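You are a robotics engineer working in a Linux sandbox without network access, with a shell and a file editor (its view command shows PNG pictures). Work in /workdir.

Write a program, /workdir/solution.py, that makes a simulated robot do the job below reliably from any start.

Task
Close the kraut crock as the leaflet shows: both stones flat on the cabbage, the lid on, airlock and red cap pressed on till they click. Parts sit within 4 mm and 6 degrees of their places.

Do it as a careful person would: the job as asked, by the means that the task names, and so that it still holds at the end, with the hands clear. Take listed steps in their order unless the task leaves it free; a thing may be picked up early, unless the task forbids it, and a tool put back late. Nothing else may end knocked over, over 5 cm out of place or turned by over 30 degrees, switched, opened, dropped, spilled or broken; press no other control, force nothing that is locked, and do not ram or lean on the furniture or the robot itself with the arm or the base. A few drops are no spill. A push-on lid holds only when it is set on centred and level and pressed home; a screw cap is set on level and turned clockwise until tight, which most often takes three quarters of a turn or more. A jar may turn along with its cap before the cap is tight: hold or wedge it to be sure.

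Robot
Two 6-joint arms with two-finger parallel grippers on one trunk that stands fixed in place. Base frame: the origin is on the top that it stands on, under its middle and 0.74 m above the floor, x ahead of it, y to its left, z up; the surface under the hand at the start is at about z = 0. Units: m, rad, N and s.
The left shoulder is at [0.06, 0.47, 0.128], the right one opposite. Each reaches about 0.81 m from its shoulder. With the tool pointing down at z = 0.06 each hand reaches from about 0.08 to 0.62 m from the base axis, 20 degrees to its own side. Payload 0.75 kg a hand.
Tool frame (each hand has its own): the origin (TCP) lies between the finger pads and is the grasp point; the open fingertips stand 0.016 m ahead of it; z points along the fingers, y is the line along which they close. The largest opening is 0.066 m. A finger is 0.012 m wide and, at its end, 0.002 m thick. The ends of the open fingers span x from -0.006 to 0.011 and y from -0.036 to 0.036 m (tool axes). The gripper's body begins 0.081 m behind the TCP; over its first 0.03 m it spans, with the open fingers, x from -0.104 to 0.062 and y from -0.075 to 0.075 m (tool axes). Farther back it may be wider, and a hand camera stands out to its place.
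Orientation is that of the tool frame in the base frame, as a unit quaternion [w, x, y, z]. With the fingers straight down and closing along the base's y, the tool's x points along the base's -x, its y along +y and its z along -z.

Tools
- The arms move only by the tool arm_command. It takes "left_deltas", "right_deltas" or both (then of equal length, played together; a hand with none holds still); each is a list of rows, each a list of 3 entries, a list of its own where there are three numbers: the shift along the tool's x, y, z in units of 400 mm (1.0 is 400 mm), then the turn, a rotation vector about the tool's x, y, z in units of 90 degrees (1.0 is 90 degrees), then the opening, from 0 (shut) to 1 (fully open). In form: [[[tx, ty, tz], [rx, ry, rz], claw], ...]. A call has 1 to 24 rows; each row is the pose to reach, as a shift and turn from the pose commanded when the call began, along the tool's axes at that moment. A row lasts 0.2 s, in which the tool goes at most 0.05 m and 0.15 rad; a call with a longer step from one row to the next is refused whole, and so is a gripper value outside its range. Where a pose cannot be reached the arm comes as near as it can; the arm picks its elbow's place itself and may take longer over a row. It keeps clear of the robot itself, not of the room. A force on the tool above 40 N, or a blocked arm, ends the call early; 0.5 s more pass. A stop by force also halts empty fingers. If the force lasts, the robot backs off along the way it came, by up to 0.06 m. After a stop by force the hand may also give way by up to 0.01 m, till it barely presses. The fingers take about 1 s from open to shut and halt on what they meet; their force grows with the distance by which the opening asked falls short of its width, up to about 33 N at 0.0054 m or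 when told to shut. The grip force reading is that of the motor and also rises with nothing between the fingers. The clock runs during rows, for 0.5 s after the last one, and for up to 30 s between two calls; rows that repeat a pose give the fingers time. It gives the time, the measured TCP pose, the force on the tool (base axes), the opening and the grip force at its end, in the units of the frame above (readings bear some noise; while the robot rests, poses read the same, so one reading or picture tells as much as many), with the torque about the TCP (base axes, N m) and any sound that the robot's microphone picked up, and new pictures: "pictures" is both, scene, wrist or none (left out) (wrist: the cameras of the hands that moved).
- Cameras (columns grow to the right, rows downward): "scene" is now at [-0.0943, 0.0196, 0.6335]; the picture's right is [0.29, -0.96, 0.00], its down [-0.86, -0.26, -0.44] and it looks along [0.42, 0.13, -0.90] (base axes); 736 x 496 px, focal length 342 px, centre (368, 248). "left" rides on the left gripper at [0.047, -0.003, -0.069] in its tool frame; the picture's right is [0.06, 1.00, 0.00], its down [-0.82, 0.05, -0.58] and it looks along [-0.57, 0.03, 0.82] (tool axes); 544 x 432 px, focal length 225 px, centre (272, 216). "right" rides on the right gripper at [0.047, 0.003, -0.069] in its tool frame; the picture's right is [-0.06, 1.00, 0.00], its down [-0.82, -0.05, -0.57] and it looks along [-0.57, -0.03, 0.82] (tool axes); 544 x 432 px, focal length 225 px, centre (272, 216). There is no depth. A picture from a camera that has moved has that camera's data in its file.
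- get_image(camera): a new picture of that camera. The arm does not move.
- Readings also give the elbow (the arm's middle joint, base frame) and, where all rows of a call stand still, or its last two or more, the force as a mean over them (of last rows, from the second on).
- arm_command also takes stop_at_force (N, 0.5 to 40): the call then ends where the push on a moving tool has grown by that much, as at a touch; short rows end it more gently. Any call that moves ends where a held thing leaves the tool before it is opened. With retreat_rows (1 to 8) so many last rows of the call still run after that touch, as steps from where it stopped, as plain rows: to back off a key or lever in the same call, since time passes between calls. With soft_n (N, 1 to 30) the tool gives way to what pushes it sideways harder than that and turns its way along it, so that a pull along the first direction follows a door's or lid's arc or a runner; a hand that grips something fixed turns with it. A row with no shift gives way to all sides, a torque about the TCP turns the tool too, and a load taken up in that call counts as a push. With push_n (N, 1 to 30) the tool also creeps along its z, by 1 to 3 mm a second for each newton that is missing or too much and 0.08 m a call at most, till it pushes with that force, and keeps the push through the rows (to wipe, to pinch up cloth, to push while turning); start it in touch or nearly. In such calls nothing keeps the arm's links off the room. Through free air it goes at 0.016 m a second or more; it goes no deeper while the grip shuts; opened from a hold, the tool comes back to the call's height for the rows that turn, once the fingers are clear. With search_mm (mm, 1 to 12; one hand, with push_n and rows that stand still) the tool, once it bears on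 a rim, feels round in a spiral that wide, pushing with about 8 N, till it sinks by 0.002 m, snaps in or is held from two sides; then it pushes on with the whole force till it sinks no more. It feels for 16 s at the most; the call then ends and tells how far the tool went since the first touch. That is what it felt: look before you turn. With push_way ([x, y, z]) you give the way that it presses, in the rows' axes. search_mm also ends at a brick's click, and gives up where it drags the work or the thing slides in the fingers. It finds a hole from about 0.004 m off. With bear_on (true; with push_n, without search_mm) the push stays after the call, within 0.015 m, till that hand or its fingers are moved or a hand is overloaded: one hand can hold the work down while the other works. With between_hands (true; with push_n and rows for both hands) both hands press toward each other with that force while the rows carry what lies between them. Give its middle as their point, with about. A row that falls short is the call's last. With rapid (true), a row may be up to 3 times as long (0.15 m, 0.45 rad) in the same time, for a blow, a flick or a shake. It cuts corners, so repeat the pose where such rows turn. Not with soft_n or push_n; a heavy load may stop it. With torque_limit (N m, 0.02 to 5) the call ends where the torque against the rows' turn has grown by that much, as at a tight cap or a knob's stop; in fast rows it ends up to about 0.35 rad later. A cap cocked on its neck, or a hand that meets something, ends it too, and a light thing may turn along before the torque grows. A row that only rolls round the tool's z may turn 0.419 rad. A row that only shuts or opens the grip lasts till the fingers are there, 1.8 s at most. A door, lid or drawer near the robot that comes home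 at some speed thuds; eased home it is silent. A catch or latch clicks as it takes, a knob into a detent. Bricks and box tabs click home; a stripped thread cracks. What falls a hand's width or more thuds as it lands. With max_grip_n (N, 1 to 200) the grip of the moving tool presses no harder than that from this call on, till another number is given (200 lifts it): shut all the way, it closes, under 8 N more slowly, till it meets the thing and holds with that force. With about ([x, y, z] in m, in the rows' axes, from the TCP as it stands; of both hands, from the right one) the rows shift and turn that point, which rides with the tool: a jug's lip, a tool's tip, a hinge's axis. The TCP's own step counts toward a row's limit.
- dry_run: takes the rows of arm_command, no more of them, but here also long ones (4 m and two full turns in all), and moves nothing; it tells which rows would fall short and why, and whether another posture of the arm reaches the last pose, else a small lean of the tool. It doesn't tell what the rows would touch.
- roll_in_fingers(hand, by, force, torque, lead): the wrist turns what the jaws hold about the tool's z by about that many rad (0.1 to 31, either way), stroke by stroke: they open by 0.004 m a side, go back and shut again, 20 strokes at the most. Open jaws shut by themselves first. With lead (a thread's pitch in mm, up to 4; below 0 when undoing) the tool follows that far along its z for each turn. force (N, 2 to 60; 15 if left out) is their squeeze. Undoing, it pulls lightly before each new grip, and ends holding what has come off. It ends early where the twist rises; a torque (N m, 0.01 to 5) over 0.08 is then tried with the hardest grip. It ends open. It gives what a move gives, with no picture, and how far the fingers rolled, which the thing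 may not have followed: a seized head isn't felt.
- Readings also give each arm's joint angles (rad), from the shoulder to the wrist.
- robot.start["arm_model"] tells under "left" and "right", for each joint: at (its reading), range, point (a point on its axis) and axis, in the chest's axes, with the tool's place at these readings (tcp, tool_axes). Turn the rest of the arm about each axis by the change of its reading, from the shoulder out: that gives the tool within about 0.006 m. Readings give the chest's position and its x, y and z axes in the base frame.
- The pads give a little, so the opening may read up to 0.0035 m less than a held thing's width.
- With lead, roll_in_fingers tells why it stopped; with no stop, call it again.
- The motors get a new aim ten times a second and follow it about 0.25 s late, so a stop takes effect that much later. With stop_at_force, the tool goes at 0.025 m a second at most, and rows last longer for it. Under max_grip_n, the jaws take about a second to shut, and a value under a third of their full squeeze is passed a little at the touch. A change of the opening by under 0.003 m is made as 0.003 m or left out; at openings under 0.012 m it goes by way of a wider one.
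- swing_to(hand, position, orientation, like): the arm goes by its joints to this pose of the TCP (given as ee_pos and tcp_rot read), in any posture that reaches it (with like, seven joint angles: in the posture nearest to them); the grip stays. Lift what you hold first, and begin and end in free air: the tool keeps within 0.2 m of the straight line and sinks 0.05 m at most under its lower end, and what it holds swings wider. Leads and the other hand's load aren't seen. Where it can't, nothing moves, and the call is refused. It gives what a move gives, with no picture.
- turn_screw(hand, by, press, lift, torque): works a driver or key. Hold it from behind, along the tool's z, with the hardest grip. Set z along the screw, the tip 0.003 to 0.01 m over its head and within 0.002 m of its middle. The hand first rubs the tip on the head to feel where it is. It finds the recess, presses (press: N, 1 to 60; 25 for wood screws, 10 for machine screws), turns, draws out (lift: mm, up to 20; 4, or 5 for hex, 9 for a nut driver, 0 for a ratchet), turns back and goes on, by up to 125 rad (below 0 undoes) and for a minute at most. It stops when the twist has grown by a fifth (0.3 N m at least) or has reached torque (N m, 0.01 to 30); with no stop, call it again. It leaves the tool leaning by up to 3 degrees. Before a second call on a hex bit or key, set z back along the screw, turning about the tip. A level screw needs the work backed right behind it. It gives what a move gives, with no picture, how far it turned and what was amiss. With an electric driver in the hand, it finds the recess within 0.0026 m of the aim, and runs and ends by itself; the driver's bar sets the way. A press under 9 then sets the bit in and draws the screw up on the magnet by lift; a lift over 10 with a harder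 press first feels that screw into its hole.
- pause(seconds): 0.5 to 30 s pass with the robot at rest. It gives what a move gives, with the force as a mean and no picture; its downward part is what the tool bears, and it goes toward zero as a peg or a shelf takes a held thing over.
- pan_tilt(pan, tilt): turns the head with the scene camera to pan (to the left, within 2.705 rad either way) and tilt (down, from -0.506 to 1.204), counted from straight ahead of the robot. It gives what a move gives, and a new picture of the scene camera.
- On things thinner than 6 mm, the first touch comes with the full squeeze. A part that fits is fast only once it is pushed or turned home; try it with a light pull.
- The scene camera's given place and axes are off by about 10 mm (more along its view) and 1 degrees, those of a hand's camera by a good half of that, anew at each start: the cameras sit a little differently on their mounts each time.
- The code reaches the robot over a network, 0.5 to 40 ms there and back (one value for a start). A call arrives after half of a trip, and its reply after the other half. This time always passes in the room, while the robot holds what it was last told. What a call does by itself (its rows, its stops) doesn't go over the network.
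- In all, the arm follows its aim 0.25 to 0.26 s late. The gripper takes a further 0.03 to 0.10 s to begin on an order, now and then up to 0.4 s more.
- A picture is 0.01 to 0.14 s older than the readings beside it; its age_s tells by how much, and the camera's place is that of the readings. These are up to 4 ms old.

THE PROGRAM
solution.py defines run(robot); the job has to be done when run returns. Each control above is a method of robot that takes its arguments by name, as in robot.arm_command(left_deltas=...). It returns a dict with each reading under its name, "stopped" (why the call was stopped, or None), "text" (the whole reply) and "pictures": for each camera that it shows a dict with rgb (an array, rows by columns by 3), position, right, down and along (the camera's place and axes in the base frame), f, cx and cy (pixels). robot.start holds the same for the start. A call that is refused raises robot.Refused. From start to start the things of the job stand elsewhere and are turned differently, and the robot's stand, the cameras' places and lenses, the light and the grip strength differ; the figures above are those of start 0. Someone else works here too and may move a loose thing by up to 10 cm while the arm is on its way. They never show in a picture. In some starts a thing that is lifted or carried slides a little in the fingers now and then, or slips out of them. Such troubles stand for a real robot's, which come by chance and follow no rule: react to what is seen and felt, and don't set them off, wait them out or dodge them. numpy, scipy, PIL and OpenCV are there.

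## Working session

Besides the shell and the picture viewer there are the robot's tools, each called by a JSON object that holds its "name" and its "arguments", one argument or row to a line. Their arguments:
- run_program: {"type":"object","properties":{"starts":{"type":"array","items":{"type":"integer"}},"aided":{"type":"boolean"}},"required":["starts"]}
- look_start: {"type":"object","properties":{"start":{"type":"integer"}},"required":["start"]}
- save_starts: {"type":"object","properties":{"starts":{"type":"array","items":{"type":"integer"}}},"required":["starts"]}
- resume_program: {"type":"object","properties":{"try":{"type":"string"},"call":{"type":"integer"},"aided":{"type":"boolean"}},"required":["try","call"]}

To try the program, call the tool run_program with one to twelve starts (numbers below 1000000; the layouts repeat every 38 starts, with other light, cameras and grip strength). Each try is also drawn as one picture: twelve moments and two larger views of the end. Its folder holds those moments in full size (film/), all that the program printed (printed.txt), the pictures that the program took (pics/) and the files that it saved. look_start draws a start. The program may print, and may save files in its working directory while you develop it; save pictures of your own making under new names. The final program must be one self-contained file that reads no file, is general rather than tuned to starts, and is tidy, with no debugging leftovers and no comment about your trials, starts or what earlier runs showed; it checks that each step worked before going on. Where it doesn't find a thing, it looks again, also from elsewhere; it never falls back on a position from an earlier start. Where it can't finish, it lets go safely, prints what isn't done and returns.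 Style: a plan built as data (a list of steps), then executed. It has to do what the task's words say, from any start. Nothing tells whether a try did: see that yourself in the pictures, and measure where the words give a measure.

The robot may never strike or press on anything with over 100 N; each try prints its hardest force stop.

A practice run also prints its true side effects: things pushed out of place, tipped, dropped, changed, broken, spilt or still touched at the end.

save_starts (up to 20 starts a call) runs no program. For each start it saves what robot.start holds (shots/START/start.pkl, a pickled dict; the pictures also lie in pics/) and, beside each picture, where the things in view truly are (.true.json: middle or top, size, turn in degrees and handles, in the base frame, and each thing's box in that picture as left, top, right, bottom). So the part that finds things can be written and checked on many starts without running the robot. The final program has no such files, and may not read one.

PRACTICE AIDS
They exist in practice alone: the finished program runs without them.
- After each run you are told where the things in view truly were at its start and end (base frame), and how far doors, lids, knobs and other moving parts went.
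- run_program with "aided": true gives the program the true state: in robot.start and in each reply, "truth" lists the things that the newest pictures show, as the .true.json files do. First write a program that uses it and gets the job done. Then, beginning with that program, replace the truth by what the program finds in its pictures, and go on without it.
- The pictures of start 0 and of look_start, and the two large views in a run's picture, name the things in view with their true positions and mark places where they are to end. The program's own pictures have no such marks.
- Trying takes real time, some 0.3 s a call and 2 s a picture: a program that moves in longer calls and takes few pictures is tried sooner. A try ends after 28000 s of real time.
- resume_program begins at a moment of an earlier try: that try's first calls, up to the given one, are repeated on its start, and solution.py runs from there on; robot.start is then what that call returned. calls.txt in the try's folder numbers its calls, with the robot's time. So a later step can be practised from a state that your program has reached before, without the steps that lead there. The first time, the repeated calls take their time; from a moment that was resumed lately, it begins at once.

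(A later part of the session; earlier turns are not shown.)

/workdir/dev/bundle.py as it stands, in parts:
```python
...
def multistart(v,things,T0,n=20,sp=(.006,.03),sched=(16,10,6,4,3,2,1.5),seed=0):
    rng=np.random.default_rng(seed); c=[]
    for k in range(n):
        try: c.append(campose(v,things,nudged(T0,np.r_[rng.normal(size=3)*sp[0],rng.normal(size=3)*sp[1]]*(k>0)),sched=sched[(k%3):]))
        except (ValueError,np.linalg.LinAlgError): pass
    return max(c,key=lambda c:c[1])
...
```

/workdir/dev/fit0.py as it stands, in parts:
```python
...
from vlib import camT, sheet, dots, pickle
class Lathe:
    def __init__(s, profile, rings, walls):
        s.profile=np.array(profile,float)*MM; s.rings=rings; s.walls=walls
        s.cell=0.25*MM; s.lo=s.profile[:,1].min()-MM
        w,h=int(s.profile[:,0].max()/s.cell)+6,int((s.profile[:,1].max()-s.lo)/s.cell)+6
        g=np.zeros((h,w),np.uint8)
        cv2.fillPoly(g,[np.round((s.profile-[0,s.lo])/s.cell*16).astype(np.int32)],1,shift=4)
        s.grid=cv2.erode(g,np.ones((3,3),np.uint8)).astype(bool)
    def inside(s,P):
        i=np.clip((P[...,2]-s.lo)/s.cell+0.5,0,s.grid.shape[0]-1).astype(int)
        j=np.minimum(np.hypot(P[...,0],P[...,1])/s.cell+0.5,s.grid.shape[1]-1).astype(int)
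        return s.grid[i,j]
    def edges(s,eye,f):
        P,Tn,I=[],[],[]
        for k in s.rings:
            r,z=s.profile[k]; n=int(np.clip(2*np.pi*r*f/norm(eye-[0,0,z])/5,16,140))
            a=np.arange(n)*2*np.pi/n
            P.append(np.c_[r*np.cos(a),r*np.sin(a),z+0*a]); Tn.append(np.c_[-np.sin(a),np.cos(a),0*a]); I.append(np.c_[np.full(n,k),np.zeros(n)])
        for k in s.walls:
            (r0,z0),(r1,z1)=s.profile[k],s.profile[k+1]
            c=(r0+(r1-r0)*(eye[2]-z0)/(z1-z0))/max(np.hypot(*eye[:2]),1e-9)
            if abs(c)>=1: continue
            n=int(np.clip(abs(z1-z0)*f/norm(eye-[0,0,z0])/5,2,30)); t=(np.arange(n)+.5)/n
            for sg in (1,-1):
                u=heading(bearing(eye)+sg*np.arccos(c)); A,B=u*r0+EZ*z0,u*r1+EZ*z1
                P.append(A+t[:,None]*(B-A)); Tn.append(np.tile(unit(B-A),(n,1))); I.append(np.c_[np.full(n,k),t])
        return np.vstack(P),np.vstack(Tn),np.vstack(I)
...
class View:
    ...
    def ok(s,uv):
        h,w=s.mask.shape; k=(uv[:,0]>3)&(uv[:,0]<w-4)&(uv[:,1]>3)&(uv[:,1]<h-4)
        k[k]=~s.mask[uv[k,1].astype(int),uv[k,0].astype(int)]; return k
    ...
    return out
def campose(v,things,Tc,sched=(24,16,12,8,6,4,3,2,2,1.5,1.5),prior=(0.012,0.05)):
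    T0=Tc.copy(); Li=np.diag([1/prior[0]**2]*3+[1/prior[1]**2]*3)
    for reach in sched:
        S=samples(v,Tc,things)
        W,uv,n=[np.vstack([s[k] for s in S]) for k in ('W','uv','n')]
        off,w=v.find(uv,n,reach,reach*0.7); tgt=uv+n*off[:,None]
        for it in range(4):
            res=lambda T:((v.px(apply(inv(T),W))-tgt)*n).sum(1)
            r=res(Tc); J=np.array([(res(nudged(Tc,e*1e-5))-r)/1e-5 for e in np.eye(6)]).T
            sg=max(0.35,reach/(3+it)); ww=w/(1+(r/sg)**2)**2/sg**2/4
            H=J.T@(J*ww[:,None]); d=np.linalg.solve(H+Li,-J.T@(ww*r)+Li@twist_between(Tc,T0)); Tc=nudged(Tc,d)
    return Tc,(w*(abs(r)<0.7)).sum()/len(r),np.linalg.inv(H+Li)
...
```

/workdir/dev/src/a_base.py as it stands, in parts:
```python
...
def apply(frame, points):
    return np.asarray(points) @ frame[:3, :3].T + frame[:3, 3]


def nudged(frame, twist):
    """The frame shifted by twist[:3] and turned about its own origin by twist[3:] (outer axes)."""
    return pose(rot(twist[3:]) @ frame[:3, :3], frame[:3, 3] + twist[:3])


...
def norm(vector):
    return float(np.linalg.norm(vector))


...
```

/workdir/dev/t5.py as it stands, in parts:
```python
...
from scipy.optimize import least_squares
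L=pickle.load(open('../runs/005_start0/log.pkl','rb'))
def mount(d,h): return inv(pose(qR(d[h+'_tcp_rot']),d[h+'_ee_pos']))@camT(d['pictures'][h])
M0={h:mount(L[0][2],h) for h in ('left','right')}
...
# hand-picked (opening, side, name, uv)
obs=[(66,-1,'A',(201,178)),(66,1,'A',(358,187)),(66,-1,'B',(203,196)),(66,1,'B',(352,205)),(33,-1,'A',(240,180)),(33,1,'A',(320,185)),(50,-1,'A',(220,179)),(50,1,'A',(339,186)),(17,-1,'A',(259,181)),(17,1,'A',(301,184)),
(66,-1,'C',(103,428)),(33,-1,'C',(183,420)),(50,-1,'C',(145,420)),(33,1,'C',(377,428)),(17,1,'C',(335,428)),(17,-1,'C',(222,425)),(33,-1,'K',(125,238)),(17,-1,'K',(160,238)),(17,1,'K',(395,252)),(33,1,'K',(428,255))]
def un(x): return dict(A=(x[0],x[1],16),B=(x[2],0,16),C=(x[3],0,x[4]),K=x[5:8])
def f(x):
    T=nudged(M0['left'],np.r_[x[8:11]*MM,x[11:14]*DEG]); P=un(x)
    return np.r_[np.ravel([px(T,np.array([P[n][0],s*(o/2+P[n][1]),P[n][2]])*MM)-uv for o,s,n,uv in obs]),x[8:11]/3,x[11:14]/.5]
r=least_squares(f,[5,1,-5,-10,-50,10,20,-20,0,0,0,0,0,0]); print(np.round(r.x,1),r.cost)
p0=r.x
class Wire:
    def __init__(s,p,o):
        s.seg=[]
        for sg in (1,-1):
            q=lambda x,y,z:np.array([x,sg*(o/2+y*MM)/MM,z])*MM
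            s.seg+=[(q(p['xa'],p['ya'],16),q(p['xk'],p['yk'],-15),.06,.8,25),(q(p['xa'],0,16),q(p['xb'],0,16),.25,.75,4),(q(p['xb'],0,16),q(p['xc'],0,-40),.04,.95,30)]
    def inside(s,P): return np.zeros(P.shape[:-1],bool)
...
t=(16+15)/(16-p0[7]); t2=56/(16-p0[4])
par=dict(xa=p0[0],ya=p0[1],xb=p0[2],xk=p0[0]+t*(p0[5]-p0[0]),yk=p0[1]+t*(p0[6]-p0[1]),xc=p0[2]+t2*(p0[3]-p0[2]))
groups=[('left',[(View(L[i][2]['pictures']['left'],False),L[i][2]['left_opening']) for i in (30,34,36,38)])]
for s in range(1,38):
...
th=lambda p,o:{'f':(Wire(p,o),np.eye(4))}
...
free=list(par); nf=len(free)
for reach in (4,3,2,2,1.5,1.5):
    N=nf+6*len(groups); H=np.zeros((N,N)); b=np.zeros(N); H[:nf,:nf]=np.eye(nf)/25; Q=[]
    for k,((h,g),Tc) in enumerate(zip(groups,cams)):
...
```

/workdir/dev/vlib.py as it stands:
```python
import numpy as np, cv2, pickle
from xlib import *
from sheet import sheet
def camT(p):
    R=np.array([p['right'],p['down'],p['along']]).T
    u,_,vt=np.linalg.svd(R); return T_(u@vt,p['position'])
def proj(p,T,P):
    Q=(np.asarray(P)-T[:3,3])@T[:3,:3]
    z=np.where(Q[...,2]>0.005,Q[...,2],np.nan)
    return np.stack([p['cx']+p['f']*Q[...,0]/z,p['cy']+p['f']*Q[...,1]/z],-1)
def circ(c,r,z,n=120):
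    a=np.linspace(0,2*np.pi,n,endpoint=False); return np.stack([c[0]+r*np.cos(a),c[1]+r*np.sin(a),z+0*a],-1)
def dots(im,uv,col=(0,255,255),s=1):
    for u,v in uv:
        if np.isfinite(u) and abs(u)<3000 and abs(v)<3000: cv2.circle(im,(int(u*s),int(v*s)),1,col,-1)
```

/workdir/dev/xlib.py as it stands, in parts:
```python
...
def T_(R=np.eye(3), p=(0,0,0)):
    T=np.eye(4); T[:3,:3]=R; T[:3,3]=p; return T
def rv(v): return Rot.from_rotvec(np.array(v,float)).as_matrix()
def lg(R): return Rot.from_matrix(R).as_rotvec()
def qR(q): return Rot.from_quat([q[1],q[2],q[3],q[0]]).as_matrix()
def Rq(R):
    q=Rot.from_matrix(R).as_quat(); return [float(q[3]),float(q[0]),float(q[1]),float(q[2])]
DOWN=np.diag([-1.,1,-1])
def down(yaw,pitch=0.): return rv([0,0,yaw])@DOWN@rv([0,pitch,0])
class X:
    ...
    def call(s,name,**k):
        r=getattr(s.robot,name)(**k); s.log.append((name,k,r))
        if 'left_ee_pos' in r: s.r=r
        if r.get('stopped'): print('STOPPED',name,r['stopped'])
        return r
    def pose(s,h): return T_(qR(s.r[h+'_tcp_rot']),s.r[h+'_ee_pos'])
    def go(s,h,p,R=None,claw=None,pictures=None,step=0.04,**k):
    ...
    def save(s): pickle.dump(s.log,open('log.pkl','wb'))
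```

View /tmp/a.png

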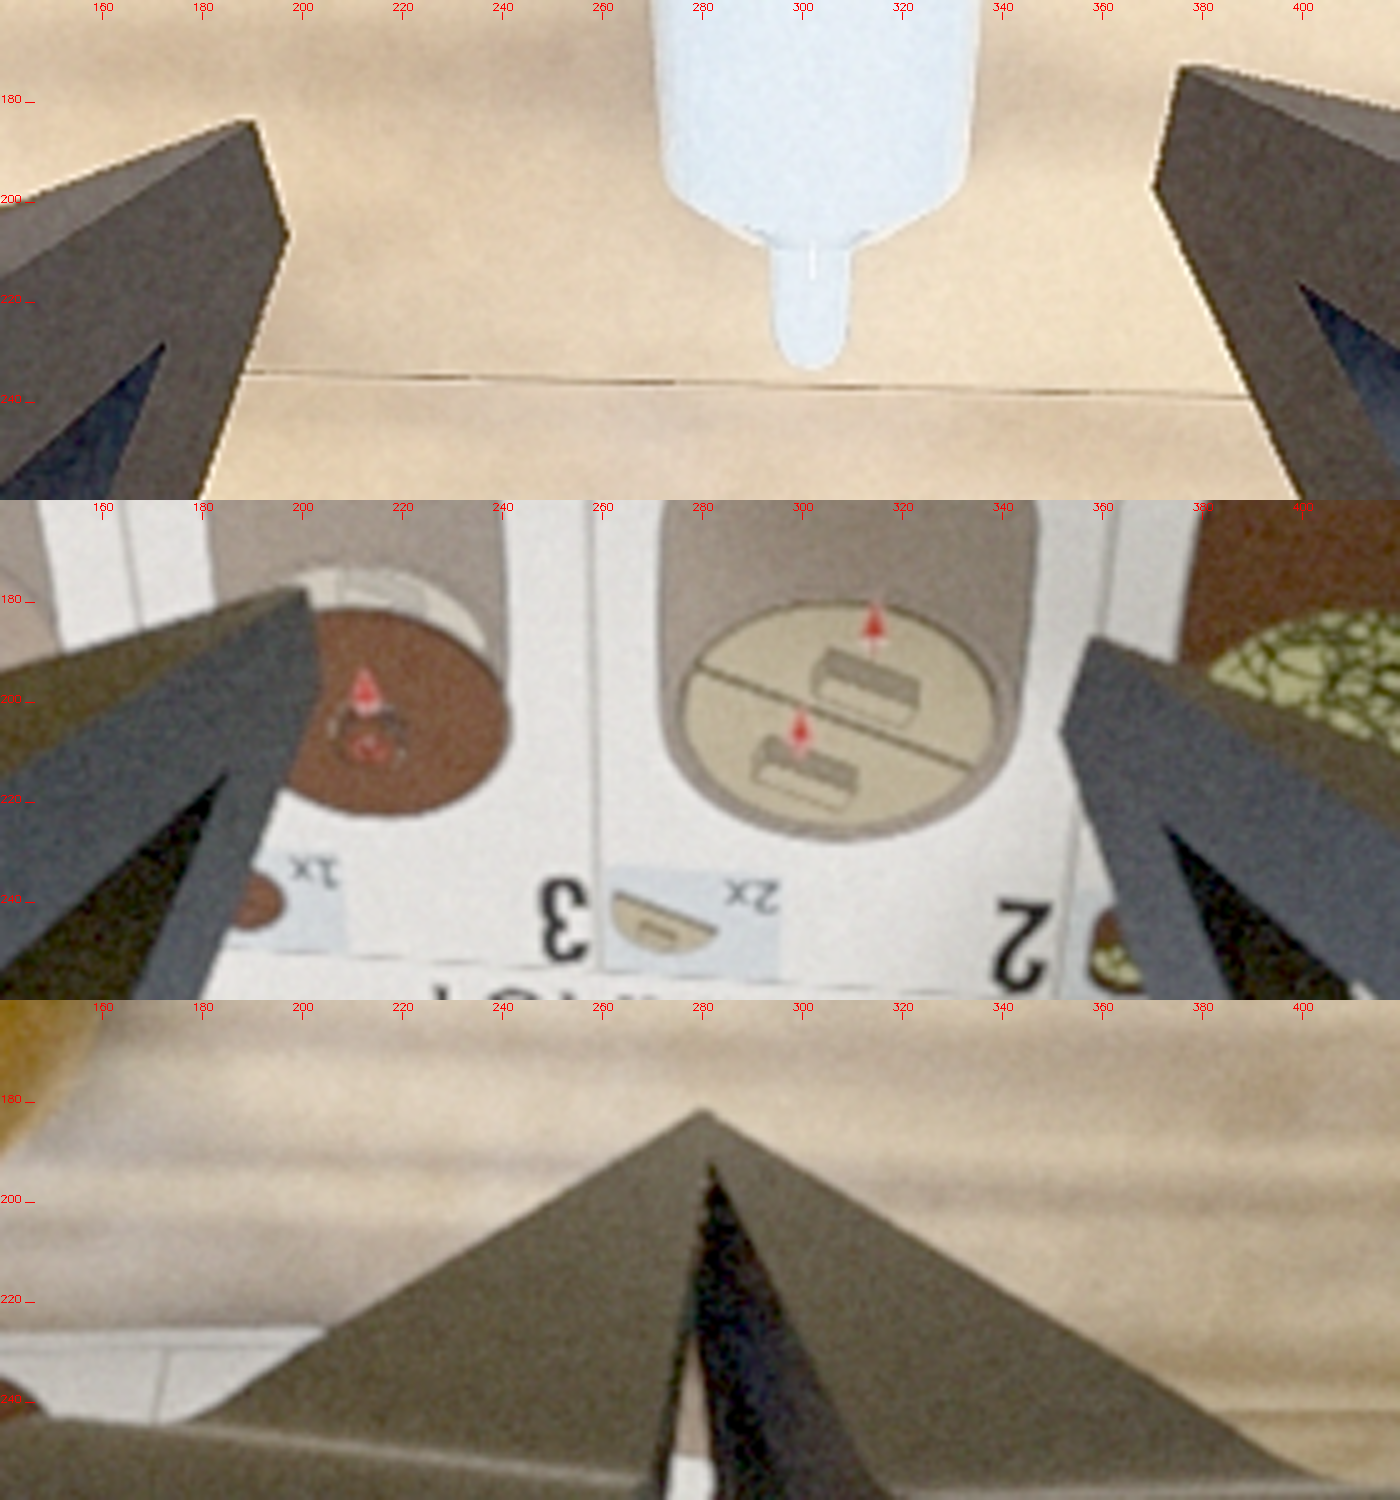

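```bash
cd /workdir/dev && python3 - <<'EOF'
s=open('t5.py').read()
s=s.replace("def un(x): return dict(A=(x[0],x[1],16),B=(x[2],0,16),C=(x[3],0,x[4]),K=x[5:8])","def un(x): return dict(A=(x[0],x[1],16),B=(x[2],x[14],x[16]),C=(x[3],x[15],x[4]),K=x[5:8])")
s=s.replace("0,0,0,0,0,0]); print","0,0,0,0,0,0,0,3,16]); print").replace("x[8:11]/3,x[11:14]/.5]","x[8:11]/3,x[11:14]/.5,x[16]-16]")
s=s.replace("(33,-1,'K',(125,238)),(17,-1,'K',(160,238)),(17,1,'K',(395,252)),(33,1,'K',(428,255))","(0,-1,'K',(177,244)),(0,1,'K',(410,255)),(17,-1,'K',(137,241)),(17,1,'K',(448,259)),(0,1,'A',(280,181.5))")
s=s.replace("(66,1,'B',(352,205))","(66,1,'B',(351.5,206))")
s=s.replace("s.seg+=[(q(p['xa'],p['ya'],16),q(p['xk'],p['yk'],-15),.06,.8,25),(q(p['xa'],0,16),q(p['xb'],0,16),.25,.75,4),(q(p['xb'],0,16),q(p['xc'],0,-40),.04,.95,30)]",
"s.seg+=[(q(p['xa'],p['yo'],16),q(p['xk'],p['yk'],-15),.08,.85,25),(q(p['xa'],p['ya'],16),q(p['xb'],p['ya'],16),.25,.75,5),(q(p['xb'],p['ya'],16),q(p['xc'],p['yc'],-40),.04,.95,30)]")
s=s.replace("par=dict(xa=p0[0],ya=p0[1],xb=p0[2],","par=dict(xa=p0[0],ya=p0[1],yo=p0[1]+1,xb=p0[2],yc=p0[14]+t2*(p0[15]-p0[14]),")
s=s.replace("for i in (30,34,36,38)","for i in (30,34,36,38)")
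s=s.replace("for reach in (4,3,2,2,1.5,1.5):\n","for reach in (5,4,3,2,2,-1,3,2,1.5,1.5):\n    if reach<0:\n        cams=[multistart(g[0][0],th(par,g[0][1]),M0[h],10,(.003,.005))[0] for h,g in groups]; continue\n")
open('t5.py','w').write(s)
f=open('fit0.py').read()
open('fit0.py','w').write(f.replace("prior=(0.012,0.05)):","prior=None):\n    prior=prior or PRIOR").replace("class Lathe:","PRIOR=[0.012,0.05]\nclass Lathe:",1))
s=open('t5.py').read(); open('t5.py','w').write(s.replace("L=pickle","PRIOR[:]=[.003,.008]\nL=pickle",1))
EOF
time python3 t5.py
```

```text
[  3.4   0.3  -5.8 -18.1 -56.2  15.8  22.6 -37.4  -0.   -4.5  -2.   -0.
  -0.   -0.8   0.2   4.   16. ] 61.34883699298693
{'xa': 6.7, 'ya': 0.46, 'yo': 0.64, 'xb': -2.61, 'yc': 3.63, 'xk': 13.33, 'yk': 12.68, 'xc': -15.56} 0.37
{'xa': 6.92, 'ya': 0.51, 'yo': 0.72, 'xb': -2.13, 'yc': 3.85, 'xk': 13.66, 'yk': 12.06, 'xc': -16.88} 0.41
{'xa': 7.0, 'ya': 0.45, 'yo': 0.61, 'xb': -1.77, 'yc': 4.0, 'xk': 13.71, 'yk': 12.1, 'xc': -17.6} 0.51
{'xa': 7.0, 'ya': 0.27, 'yo': 0.5, 'xb': -1.31, 'yc': 3.9, 'xk': 13.76, 'yk': 12.11, 'xc': -17.62} 0.59
{'xa': 6.95, 'ya': 0.05, 'yo': 0.73, 'xb': -0.87, 'yc': 3.88, 'xk': 13.68, 'yk': 12.54, 'xc': -17.68} 0.64
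{'xa': 6.92, 'ya': 0.21, 'yo': 1.74, 'xb': -0.81, 'yc': 3.41, 'xk': 13.65, 'yk': 13.75, 'xc': -16.68} 0.7
{'xa': 6.99, 'ya': 0.26, 'yo': 1.53, 'xb': -0.9, 'yc': 3.28, 'xk': 13.65, 'yk': 13.82, 'xc': -16.44} 0.72
{'xa': 7.11, 'ya': 0.26, 'yo': 1.21, 'xb': -0.9, 'yc': 3.23, 'xk': 13.6, 'yk': 14.11, 'xc': -16.36} 0.73
{'xa': 7.27, 'ya': 0.22, 'yo': 0.84, 'xb': -0.84, 'yc': 3.22, 'xk': 13.58, 'yk': 14.36, 'xc': -16.35} 0.73
[0.6 0.4 0.4 0.3 0.7 0.9 0.9 0.3 0.5 0.6 0.8 0.9 0.9 0.6 0.9 0.5 0.7 0.9
 0.7 0.9 0.7 0.9 0.6 0.9 0.9 0.9 0.9 0.9 0.9 0.7 0.5 0.5 0.8 0.7 0.7 0.9
 0.9 0.9 0.9 0.7 0.7 0.7 0.9 0.9 0.9 0.5 0.9 0.7 0.3 0.7 0.4 0.7 0.6 0.9
 0.9 0.9 0.9 0.6 0.7 0.9 0.8 0.6 0.7 0.7 0.6 0.9 0.9 0.6 0.9 0.6 0.9 0.6
 0.9 0.9 0.9 0.9 0.7 0.4]
left [ 0.51  0.51 -0.57  0.1  -0.   -0.02] [3.05 1.98 2.95 0.28 0.32 0.42]
right [ 0.18  0.14 -0.49 -0.06  0.01  0.03] [3.69 2.11 4.09 0.31 0.32 0.32]
[ 0.67 -2.64 -0.71  0.1   0.51 -1.49]
real	0m21.935s
user	0m21.616s
sys	0m0.368s
```

View /tmp/a.png

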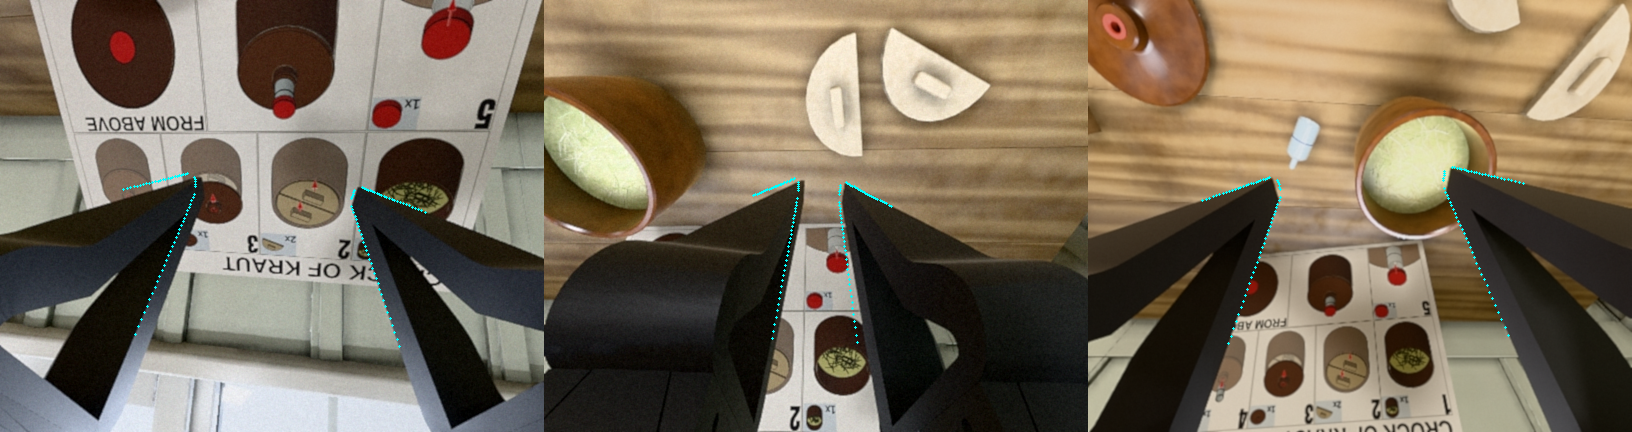

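```bash
cd /workdir/dev
cat > kin0.py <<'EOF'
UPPER, CRANK, FORE, HAND = 0.30594, 0.19740, 0.300, 0.1997
LINK_TO_TOOL=np.array([[0,0,1.],[0,1,0],[-1,0,0]])
LIM=np.array([[-3.054,3.054],[-1.815,1.222],[0.25,3.107],[-3.054,3.054],[-1.833,2.199],[-3.054,3.054]])
def side(h): return 1. if h=='right' else -1.
def shoulder(h): return np.array([0.06,-0.47*side(h),0.128])
def fk(h,q,full=False):
    s=side(h); R1=rv([0,0,s*q[0]]); R2=R1@rv([0,q[1],0]); R3=R2@rv([0,q[2]-np.pi/2,0]); R4=R3@rv([s*q[3],0,0]); R5=R4@rv([0,q[4],0]); R6=R5@rv([s*q[5],0,0])
    S=shoulder(h); E=S+R2@[0.06,0,0.3]; W=E+R3[:,0]*FORE; T=T_(R6@LINK_TO_TOOL,W+R6[:,0]*HAND)
    if full: return T,np.array([S,S,E,W,W,W]),np.array([[0,0,s],R1[:,1],R1[:,1],s*R3[:,0],R4[:,1],s*R6[:,0]])
    return T
def ik(h,T,near=None):
    s=side(h); d=T[:3,3]-HAND*T[:3,2]-shoulder(h); r=np.hypot(*d[:2]); D=np.linalg.norm(d)
    c=(D*D-UPPER**2-FORE**2)/(2*UPPER*FORE)
    if abs(c)>1: return None
    b=np.arccos(c); a=np.arctan2(r,d[2])-np.arctan2(FORE*np.sin(b),UPPER+FORE*np.cos(b))
    q=[s*np.arctan2(d[1],d[0]),a-CRANK,b+CRANK]
    M=(rv([0,0,s*q[0]])@rv([0,q[1]+q[2]-np.pi/2,0])).T@T[:3,:3]@LINK_TO_TOOL.T
    out=[]
    for g in (1,-1):
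        out.append(np.array(q+[s*np.arctan2(g*M[1,0],-g*M[2,0]),g*np.arccos(np.clip(M[0,0],-1,1)),s*np.arctan2(g*M[0,1],g*M[0,2])]))
    return min(out,key=lambda q:abs(q[3]) if near is None else np.abs(q-near).sum())
def joints(r,h): return np.delete(np.array(r[h+'_joint angles']),2)
def inlim(q,m=0.1): return q is not None and (q>LIM[:,0]+m).all() and (q<LIM[:,1]-m).all()
EOF
cat xlib.py kin0.py > /tmp/k.py; cat >> /tmp/k.py <<'EOF'
L=pickle.load(open('../runs/005_start0/log.pkl','rb'))
for i in (0,4,11,19,20,27,30):
  for h in ('left','right'):
    r=L[i][2]; T=T_(qR(r[h+'_tcp_rot']),r[h+'_ee_pos']); q=joints(r,h); F=fk(h,q)
    print(i,h,np.round((F[:3,3]-T[:3,3])*1000,1),np.round(lg(F[:3,:3].T@T[:3,:3]),3),np.round(ik(h,T,q)-q,3))
EOF
python3 /tmp/k.py
cat > e2.py <<'EOF'
def run(robot):
    x=X(robot); rng=np.random.default_rng(int(robot.start['left_ee_pos'][0]*1e4))
    try:
        th={t['name']:np.array(t['centre']) for t in robot.start['truth']}
        park={h:np.array([0.33,-0.42*side(h),0.27]) for h in ('left','right')}
        for h in park: x.go(h,park[h],down(0,0.45))
        for c in (1,0.66,0.33,0.1,1):
            x.call('arm_command',left_deltas=[[[0,0,0],[0,0,0],c]]*3,right_deltas=[[[0,0,0],[0,0,0],c]]*3,pictures='wrist' if len(x.log)<7 else 'none')
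        for h in park:
            x.go(h,park[h],down(0))
            n=0
            for it in range(20000):
                if n>=22: break
                K=th['kraut crock']+[0,0,0.03]
                if h=='right' and rng.random()<0.3: K=th['crock lid']
                b=np.arctan2(*(K-shoulder(h))[[1,0]])
                R=rv([0,0,b+rng.uniform(-.7,.7)])@rv([0,-rng.choice([0,0,.4,.8,1.1]),0])@DOWN@rv([0,0,rng.choice([0,0,rng.uniform(-2.8,2.8)])])
                a=rng.uniform(0.25,0.6); d=np.array([-np.sin(a),rng.uniform(-.3,.3),np.cos(a)])
                p=K-R@(np.array([.047,0,-.069])+d*rng.uniform(.17,.33))
                if p[2]<0.17 or p[0]>0.42 or np.hypot(*p[:2])<0.2: continue
                T0=x.pose(h); q=joints(x.r,h); ok=True
                for t in np.linspace(0,1,15):
                    T=T_(T0[:3,:3]@rv(t*lg(T0[:3,:3].T@R)),T0[:3,3]*(1-t)+p*t); q2=ik(h,T,q)
                    B=np.array([[u,v,-.081] for u in (-.12,.07) for v in (-.08,.08)])@T[:3,:3].T+T[:3,3]
                    if not inlim(q2,0.1) or abs(q2-q).max()>0.5 or q2[4]<0.25 or B[:,2].min()<0.16 or B[:,0].max()>0.49 or np.hypot(B[:,0],B[:,1]).min()<0.08: ok=False; break
                    q=q2
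                if not ok: continue
                x.go(h,p,R,pictures='wrist'); n+=1
                if n%4==0:
                    for k in range(2):
                        x.call('arm_command',**{h+'_deltas':[[list(rng.normal(size=3)*.005/.4),[0,0,0],1.0]]*2},pictures='wrist')
            x.call('swing_to',hand=h,position=list(park[h]),orientation=Rq(down(0)))
        x.call('get_image',camera='scene')
        h='right'
        for k in range(60):
            x.call('arm_command',right_deltas=[[list(np.clip(rng.normal(size=3),-2,2)*rng.choice([.002,.005,.01])/.4),list(np.clip(rng.normal(size=3),-2,2)*rng.choice([0,.01,.03])/1.5708),1.0]]*2)
        for k in range(10):
            x.call('swing_to',hand=h,position=list(park[h]+rng.normal(size=3)*.02*[1,1,.5]),orientation=Rq(down(0)))
    finally:
        x.save()
EOF
cat xlib.py kin0.py e2.py > ../solution.py
```

```text
0 left [-0.  -0.1  0.4] [-0.001  0.002  0.   ] [-0.001  0.001  0.     0.     0.    -0.   ]
0 right [ 0.3  0.6 -0.4] [ 0.001 -0.002  0.002] [ 0.001 -0.003  0.005 -0.002 -0.001  0.002]
4 left [ 0.2 -0.1  0.1] [ 0.002 -0.    -0.   ] [-0.002 -0.001  0.001  0.002 -0.001 -0.001]
4 right [-0.4  0.6  0.1] [ 0.002 -0.     0.002] [-0.001 -0.002  0.003 -0.002 -0.002  0.003]
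11 left [ 0.2 -0.1  0.1] [ 0.002 -0.    -0.   ] [-0.002 -0.001  0.001  0.002 -0.001 -0.001]
11 right [-0.   0.7  0.3] [ 0.    -0.001  0.002] [-0.001 -0.002  0.003  0.    -0.003  0.   ]
19 left [ 0.2 -0.1  0.1] [ 0.002 -0.    -0.   ] [-0.002 -0.001  0.001  0.002 -0.001 -0.001]
19 right [-0.1  0.7  0.3] [ 0.001 -0.001 -0.   ] [-0.002 -0.002  0.003  0.002 -0.002 -0.004]
20 left [ 0.2 -0.1  0.1] [ 0.002 -0.    -0.   ] [-0.002 -0.001  0.001  0.002 -0.001 -0.001]
20 right [-0.1  0.5 -0.1] [ 0.    -0.001  0.002] [-0.001 -0.003  0.001  0.002  0.    -0.001]
27 left [ 0.7 -0.2  0.3] [ 0.002 -0.     0.   ] [-0.    -0.001  0.002  0.002 -0.001 -0.002]
27 right [0.1 0.1 0.2] [ 0.    -0.     0.002] [ 0.001 -0.     0.001 -0.    -0.001  0.003]
30 left [ 0.3 -0.9 -0.2] [ 0.    -0.    -0.001] [-0.001 -0.003  0.003  0.001 -0.001 -0.001]
30 right [0.1 0.1 0.1] [ 0.    -0.     0.002] [ 0.001 -0.     0.001 -0.    -0.     0.003]
```

{"name": "run_program", "arguments": {
  "starts": [0,2,5,7],
  "aided": true
}}

```text
start 0: the program ran to its end; ended at 200 s after 140 calls; force stops 0; side effects: none; picture: runs/006_start0/film.png
truly, at the start (base frame, m): kraut crock middle [0.352, 0.06, 0.063], turned 107.0 degrees; weight stone middle [0.283, 0.25, 0.017], turned -168.0 degrees; weight stone middle [0.26, 0.419, 0.017], turned -109.0 degrees; crock lid middle [0.272, -0.157, 0.02], turned -69.0 degrees; airlock middle [0.107, -0.252, 0.016], turned -172.0 degrees; airlock cap middle [0.026, -0.097, 0.007], turned 143.0 degrees; kraut crock leaflet middle [0.58, 0.198, 0.133], turned -84.0 degrees; drilled block middle [0.255, -0.31, 0.014], turned -85.0 degrees
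truly, at the end (base frame, m): kraut crock middle [0.352, 0.06, 0.063], turned 107.0 degrees; weight stone middle [0.283, 0.25, 0.017], turned -168.0 degrees; weight stone middle [0.26, 0.419, 0.017], turned -109.0 degrees; crock lid middle [0.272, -0.157, 0.02], turned -69.0 degrees; airlock middle [0.107, -0.252, 0.016], turned -172.0 degrees; airlock cap middle [0.026, -0.097, 0.007], turned 143.0 degrees; drilled block middle [0.255, -0.31, 0.014], turned -85.0 degrees; kraut crock leaflet middle [0.58, 0.198, 0.133], turned -84.0 degrees

start 2: the program ran to its end; ended at 210 s after 146 calls; force stops 0; side effects: none; picture: runs/006_start2/film.png
truly, at the start (base frame, m): kraut crock middle [0.28, 0.017, 0.063], turned 178.0 degrees; weight stone middle [0.374, 0.223, 0.017], turned 75.0 degrees; weight stone middle [0.19, 0.304, 0.017], turned 145.0 degrees; crock lid middle [0.238, -0.224, 0.02], turned -35.0 degrees; airlock middle [0.381, -0.47, 0.016], turned 107.0 degrees; airlock cap middle [0.164, -0.384, 0.007], turned 4.0 degrees; kraut crock leaflet middle [0.612, 0.099, 0.133], turned -80.0 degrees; drilled block middle [0.343, -0.383, 0.014], turned -86.0 degrees
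truly, at the end (base frame, m): kraut crock middle [0.28, 0.017, 0.063], turned 178.0 degrees; weight stone middle [0.374, 0.223, 0.017], turned 75.0 degrees; weight stone middle [0.19, 0.304, 0.017], turned 145.0 degrees; crock lid middle [0.238, -0.224, 0.02], turned -35.0 degrees; airlock middle [0.381, -0.47, 0.016], turned 107.0 degrees; airlock cap middle [0.164, -0.384, 0.007], turned 4.0 degrees; drilled block middle [0.343, -0.383, 0.014], turned -86.0 degrees

start 5: the program ran to its end; ended at 149 s after 120 calls; force stops 0; side effects: none; picture: runs/006_start5/film.png
truly, at the start (base frame, m): kraut crock middle [0.271, 0.089, 0.063], turned -104.0 degrees; weight stone middle [0.349, 0.24, 0.017], turned -11.0 degrees; weight stone middle [0.311, 0.386, 0.017], turned 8.0 degrees; crock lid middle [0.202, -0.11, 0.02], turned 4.0 degrees; airlock middle [0.17, -0.36, 0.016], turned 107.0 degrees; airlock cap middle [0.361, -0.129, 0.007], turned -88.0 degrees; drilled block middle [0.284, -0.278, 0.014], turned -91.0 degrees; kraut crock leaflet middle [0.639, 0.024, 0.133], turned -84.0 degrees
truly, at the end (base frame, m): kraut crock middle [0.271, 0.089, 0.063], turned -104.0 degrees; weight stone middle [0.349, 0.24, 0.017], turned -11.0 degrees; weight stone middle [0.311, 0.386, 0.017], turned 8.0 degrees; crock lid middle [0.202, -0.11, 0.02], turned 4.0 degrees; airlock middle [0.17, -0.36, 0.016], turned 107.0 degrees; airlock cap middle [0.361, -0.129, 0.007], turned -88.0 degrees; drilled block middle [0.284, -0.278, 0.014], turned -91.0 degrees

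start 7: the program ran to its end; ended at 156 s after 121 calls; force stops 0; side effects: none; picture: runs/006_start7/film.png
truly, at the start (base frame, m): kraut crock middle [0.346, -0.01, 0.063], turned -79.0 degrees; weight stone middle [0.081, 0.135, 0.017], turned 121.0 degrees; weight stone middle [0.369, 0.173, 0.017], turned -179.0 degrees; crock lid middle [0.312, -0.259, 0.02], turned 158.0 degrees; airlock middle [0.036, -0.265, 0.016], turned -13.0 degrees; airlock cap middle [0.113, -0.137, 0.007], turned 78.0 degrees; kraut crock leaflet middle [0.599, 0.0, 0.133], turned -89.0 degrees; drilled block middle [0.293, -0.439, 0.014], turned -87.0 degrees
truly, at the end (base frame, m): kraut crock middle [0.348, -0.077, 0.063], turned -80.0 degrees; weight stone middle [0.081, 0.135, 0.017], turned 121.0 degrees; weight stone middle [0.369, 0.173, 0.017], turned -179.0 degrees; crock lid middle [0.312, -0.259, 0.02], turned 158.0 degrees; airlock middle [0.036, -0.265, 0.016], turned -13.0 degrees; airlock cap middle [0.113, -0.137, 0.007], turned 78.0 degrees; drilled block middle [0.293, -0.439, 0.014], turned -87.0 degrees
```

```bash
cd /workdir/dev
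cat > t7.py <<'EOF'
from bundle import *
from xlib import qR
from scipy.optimize import least_squares
from scipy.ndimage import map_coordinates as mc
def mount(d,h): return inv(pose(qR(d[h+'_tcp_rot']),d[h+'_ee_pos']))@camT(d['pictures'][h])
def line(Y,a,b,n,R=22):
    t=np.linspace(0,1,30)[:,None]; o=np.arange(-R,R+.1,.5)
    P=a+t*(b-a); o2=np.arange(-R-3,R+3.1,.25)
    S=P[:,None]+o2[None,:,None]*n; pr=mc(Y,[S[...,1],S[...,0]],order=1,mode='nearest')
    g=np.zeros_like(pr); g[:,3:-3]=pr[:,6:]-pr[:,:-6]
    dark=np.zeros_like(pr); dark[:,10:]=pr[:,:-10]
    sc=np.tanh(np.maximum(g,0)/40)*(dark<95)
    idx=((o[:,None,None]*(1-t[:,0])+o[None,:,None]*t[:,0]+R+3)*4).round().astype(int)
    tot=sc[np.arange(30),idx].mean(2); i,j=np.unravel_index(tot.argmax(),tot.shape); k=idx[i,j]
    w=np.arange(-5,6); gg=np.maximum(g[np.arange(30)[:,None],k[:,None]+w],0)**3; off=o2[k]+(gg*w).sum(1)/(gg.sum(1)+1e-9)*.25
    c=np.polyfit(t[:,0],off,1); r=off-np.polyval(c,t[:,0]); ok=abs(r)<.6
    if ok.sum()<20 or tot.max()<.6: return None
    c=np.polyfit(t[ok,0],off[ok],1); return np.array([a+n*c[1],b+n*(c[0]+c[1])])
def lines(rgb,o):
    Y=cv2.GaussianBlur(rgb.astype(np.float32).mean(2),(0,0),.6); out=[]
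    for sg in (1,-1):
        u=272+sg*o*1250
        top=line(Y,np.array([u+sg*28,186+(.066-o)*90]),np.array([u+sg*75,199+(.066-o)*330]),np.array([0,-1.]))
        inn=line(Y,np.array([u+sg*o*130,230.]),np.array([u+sg*(8+o*1000),360.]),np.array([-sg,0.]),24) if o>.015 else None
        if top is not None: out.append((sg,'top',top))
        if inn is not None: out.append((sg,'inn',inn))
        if top is not None and inn is not None:
            x=np.cross(np.cross([*top[0],1],[*top[1],1]),np.cross([*inn[0],1],[*inn[1],1])); x=x[:2]/x[2]
            ua=x[0]+sg*o*230; va=np.interp(0,[0,1],[0,0])+top[0,1]+(ua-top[0,0])*(top[1,1]-top[0,1])/(top[1,0]-top[0,0])
            tip=line(Y,np.array([ua,va+4]),np.array([ua-sg*3,va+14]),np.array([-sg,0.]),7)
            if tip is not None: out.append((sg,'tip',tip))
    return out
G=[]
for s in range(38):
    d=pickle.load(open(f'../shots/{s}/start.pkl','rb'))
    for h in ('left','right'):
        ob=[(d[h+'_opening'],lines(d['pictures'][h]['rgb'],d[h+'_opening']))]
        if s in (0,2,5,7):
            L=pickle.load(open(f'../runs/006_start{s}/log.pkl','rb'))
            ob+=[(r[h+'_opening'],lines(r['pictures'][h]['rgb'],r[h+'_opening'])) for _,_,r in L[3:7] if h in r['pictures']]
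        G.append((s,h,mount(d,h),ob))
print([sum(len(l) for _,l in g[3]) for g in G])
names='xa ya yo xb xk yk xc yc'.split(); x0=[7,0,1,-2,14,14,-16,3]
def seg(p,kind):
    p=dict(zip(names,p)); return {'top':[(p['xa'],p['yo'],16),(p['xk'],p['yk'],-15)],'tip':[(p['xa'],p['ya'],16),(p['xb'],p['ya'],16)],'inn':[(p['xb'],p['ya'],16),(p['xc'],p['yc'],-40)]}[kind]
def resg(p,e,g):
    T=inv(nudged(g[2],e*([MM]*3+[DEG]*3))); r=[]
    for o,ls in g[3]:
        for sg,kind,uv in ls:
            Q=apply(T,(np.array(seg(p,kind))*MM+[0,o/2,0])*[1,sg,1]); l=np.cross(*Q); l/=np.hypot(*l[:2])
            r+=list((np.c_[uv-[271.5,215.5],[224.9]*2]@l)/.25)
    return np.r_[r,e[:3]/3,e[3:]/.35]
import scipy.sparse as sp
rows=[len(resg(x0,np.zeros(6),g)) for g in G]
Sp=sp.hstack([np.ones((sum(rows),8)),sp.block_diag([np.ones((n,6)) for n in rows])])
f=lambda x:np.concatenate([resg(x[:8],x[8+6*k:14+6*k],g) for k,g in enumerate(G)])
r=least_squares(f,np.r_[x0,np.zeros(6*len(G))],jac_sparsity=Sp,loss='soft_l1',max_nfev=60,x_scale='jac')
r=least_squares(f,r.x,jac_sparsity=Sp,loss='cauchy',f_scale=2,max_nfev=40,x_scale='jac')
print(dict(zip(names,r.x[:8].round(2))),np.median(abs(r.fun)),np.mean(abs(r.fun)>3))
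E=r.x[8:].reshape(-1,6); print(E[0::2].mean(0).round(2),E[1::2].mean(0).round(2),E.std(0).round(2),abs(E).max(0).round(1))
for k in (0,1,4,5,10,11,14,15): print(G[k][:2],E[k].round(2),np.median(abs(resg(r.x[:8],E[k],G[k]))).round(2),[o for o,_ in G[k][3]])
pickle.dump({g[:2]:nudged(g[2],e*([MM]*3+[DEG]*3)) for g,e in zip(G,E)},open('mounts.pkl','wb'))
EOF
time python3 t7.py
cat xlib.py kin0.py > klib.py; cat > t8.py <<'EOF'
from klib import *
np.set_printoptions(linewidth=200,suppress=True)
for s in (0,2,5,7):
    L=pickle.load(open(f'../runs/006_start{s}/log.pkl','rb')); h='right'
    print(s)
    D=[]
    for n,k,r in L[-10:]:
        D.append(ik(h,T_(qR(k['orientation']),k['position']))-joints(r,h))
    print('swing lag',(np.array(D).T*1000).round(0))
    i0=[i for i,l in enumerate(L) if l[0]=='get_image'][0]
    j=[i for i,l in enumerate(L[:i0]) if l[0]=='swing_to'][-1]; C=T_(qR(L[j][1]['orientation']),L[j][1]['position'])
    lag=[];dq=[];qp=joints(L[j][2],h)
    for n,k,r in L[i0+1:-10]:
        d,w,_=k['right_deltas'][-1]; C=C@T_(rv(np.array(w)*np.pi/2),np.array(d)*.4)
        q=joints(r,h); lag.append(ik(h,C,q)-q); dq.append(q-qp); qp=q
    lag=np.array(lag)*1000; dq=np.array(dq)*1000
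    for j in range(6): print(j,'up %.1f+-%.1f (%d)'%(lag[dq[:,j]>3,j].mean(),lag[dq[:,j]>3,j].std(),(dq[:,j]>3).sum()),'down %.1f+-%.1f'%(lag[dq[:,j]<-3,j].mean(),lag[dq[:,j]<-3,j].std()),'range',lag[:,j].min().round(),lag[:,j].max().round())
EOF
python3 t8.py
```

```text
[22, 19, 1, 1, 22, 23, 3, 3, 1, 1, 22, 15, 2, 3, 16, 20, 4, 4, 3, 4, 1, 0, 1, 2, 1, 4, 6, 4, 2, 2, 4, 4, 3, 2, 0, 6, 1, 2, 4, 0, 6, 2, 3, 4, 4, 2, 6, 2, 0, 3, 4, 4, 2, 3, 4, 3, 4, 4, 4, 3, 4, 4, 4, 4, 3, 1, 0, 0, 2, 4, 4, 4, 1, 2, 1, 4]
{'xa': np.float64(7.83), 'ya': np.float64(-0.03), 'yo': np.float64(1.59), 'xb': np.float64(-2.13), 'xk': np.float64(14.02), 'yk': np.float64(15.4), 'xc': np.float64(-22.24), 'yc': np.float64(5.56)} 0.35621046686398306 0.02782608695652174
[ 0.27 -0.35 -0.03  0.01 -0.02  0.03] [-0.2   0.04  1.21  0.04  0.01  0.  ] [3.72 2.97 4.24 0.43 0.28 0.38] [ 9.9  7.2 14.   2.4  1.   2.6]
(0, 'left') [ 3.62 -3.78 -2.36  0.18  0.38 -0.39] 0.49 [0.0661, 0.0661, 0.044, 0.0221, 0.0059]
(0, 'right') [-3.09 -2.75 10.53  0.64  0.11  0.41] 0.47 [0.0661, 0.0661, 0.044, 0.0221, 0.0059]
(2, 'left') [ 0.62 -2.17 -0.15  0.06  0.    0.21] 0.43 [0.0659, 0.0659, 0.0441, 0.022, 0.0061]
(2, 'right') [-7.45  0.22  9.17 -1.54  0.73 -1.19] 1.7 [0.0659, 0.0659, 0.0441, 0.022, 0.0061]
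(5, 'left') [ 1.9  -1.44 -1.03  0.45 -0.54 -0.37] 0.4 [0.0659, 0.0659, 0.0441, 0.0221, 0.0061]
(5, 'right') [-0.25 -4.81  0.83 -0.06 -0.12  0.1 ] 0.4 [0.0659, 0.0659, 0.0441, 0.0221, 0.0061]
(7, 'left') [ 3.83  1.87 -6.87  0.14 -0.41 -0.14] 0.4 [0.066, 0.066, 0.044, 0.0219, 0.006]
(7, 'right') [-0.71  5.97 10.36  0.05  0.47  0.36] 0.68 [0.066, 0.066, 0.044, 0.0219, 0.006]
0
swing lag [[ -5.  -6.   6.   4.  -5.   5.  -5.  -4.   4.   5.]
 [ -2.  -2. -21. -17.  -4.  -3.  -3. -19. -19.  -3.]
 [-19. -18.   1.   3. -16. -16. -18.   1.   3. -19.]
 [  3.   2.   2.   2.   2.   0.   2.   2.   2.   2.]
 [  2.   1.  -4.  -3.   1.  -3.   1.  -3.   0.   1.]
 [ -5.  -4.  11.   9.  -4.  12.  -5.  -3.  10.   9.]]
0 up 5.4+-2.3 (26) down -4.6+-3.6 range -12.0 12.0
1 up -4.0+-3.4 (13) down -15.1+-2.7 range -20.0 1.0
2 up 0.2+-2.2 (21) down -14.8+-2.9 range -20.0 4.0
3 up 1.8+-1.8 (15) down -0.5+-2.3 range -5.0 6.0
4 up 0.3+-3.4 (27) down -3.7+-1.8 range -7.0 7.0
5 up 7.2+-3.4 (31) down -4.9+-4.8 range -14.0 14.0
2
swing lag [[  9.  -6.  -6.   4.   6.  -8.   4.  -8.  -7.   8.]
 [ -5.  -5.  -3. -21. -18.  -4.  -3.  -4. -20. -17.]
 [-20.  -1. -19.   4.  -2.  -1. -18. -17. -18.   3.]
 [ -5.   2.   2.   2.   2.   2.   3.   3.   2.   3.]
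 [  5.  -4.   1.  -4.  -0.  -3.   3.   0.   2.  -6.]
 [ 11.  -6.  -4.   6.   8.  -8.   8.  -5.  -4.  10.]]
0 up 7.9+-2.1 (18) down -4.4+-1.9 range -9.0 15.0
1 up -5.8+-1.8 (20) down -18.5+-2.5 range -23.0 -3.0
2 up 0.8+-1.8 (27) down -15.3+-1.8 range -19.0 6.0
3 up 0.9+-2.4 (20) down -1.0+-1.9 range -5.0 5.0
4 up 1.0+-1.4 (18) down -3.7+-1.9 range -8.0 4.0
5 up 7.9+-3.0 (22) down -2.5+-2.9 range -9.0 12.0
5
swing lag [[  7.   8.  -3.  -6.   4.   5.  -8.   5.   5.  -7.]
 [-22. -18.  -2. -20.  -3.  -6.  -3.  -3. -18.  -3.]
 [  2. -10.  -2.   1. -18. -16. -17. -19.   1. -19.]
 [  0.  -2.   0.   2.   0.   0.   2.   0.   0.   2.]
 [ -1.   3.  -3.  -1.   2.   2.   1.   2.  -2.   3.]
 [  9.  10.  -2.  -6.   6.   5.  -6.   5.   3.  -3.]]
0 up 7.2+-2.6 (17) down -5.2+-4.1 range -12.0 11.0
1 up -6.2+-3.6 (17) down -18.4+-4.6 range -24.0 1.0
2 up -0.7+-3.9 (19) down -14.5+-4.9 range -22.0 9.0
3 up 2.2+-1.6 (17) down -0.7+-1.9 range -5.0 7.0
4 up 0.9+-3.3 (26) down -2.7+-3.5 range -9.0 8.0
5 up 6.2+-3.5 (18) down -2.9+-4.6 range -12.0 11.0
7
swing lag [[  4.  -6.  -7.   5.  -6.  -5.  -8.   5.  -6.   6.]
 [-25. -22.  -5. -19.  -3. -20. -16.  -1. -19.  -3.]
 [  6.   6. -16.   0. -18. -18.   1. -19.  -0. -18.]
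 [  0.   0.   0.   0.   0.   0.   0.   0.   0.   0.]
 [-10.  -8.  -5.   2.  -1.   4.   2.  -3.   2.   3.]
 [ -5.  -8.  -5.   7.  -6.  -5.  -6.   7.  -6.   9.]]
0 up 5.6+-2.2 (22) down -6.1+-2.0 range -9.0 12.0
1 up -4.2+-2.1 (20) down -19.0+-2.9 range -25.0 -0.0
2 up -0.3+-4.2 (17) down -14.5+-2.1 range -19.0 4.0
3 up 0.4+-2.2 (15) down -3.6+-2.6 range -8.0 4.0
4 up 1.5+-2.3 (24) down -3.2+-1.8 range -7.0 7.0
5 up 6.1+-2.7 (25) down -4.0+-2.5 range -9.0 12.0
real	0m24.223s
user	0m23.953s
sys	0m0.176s
```

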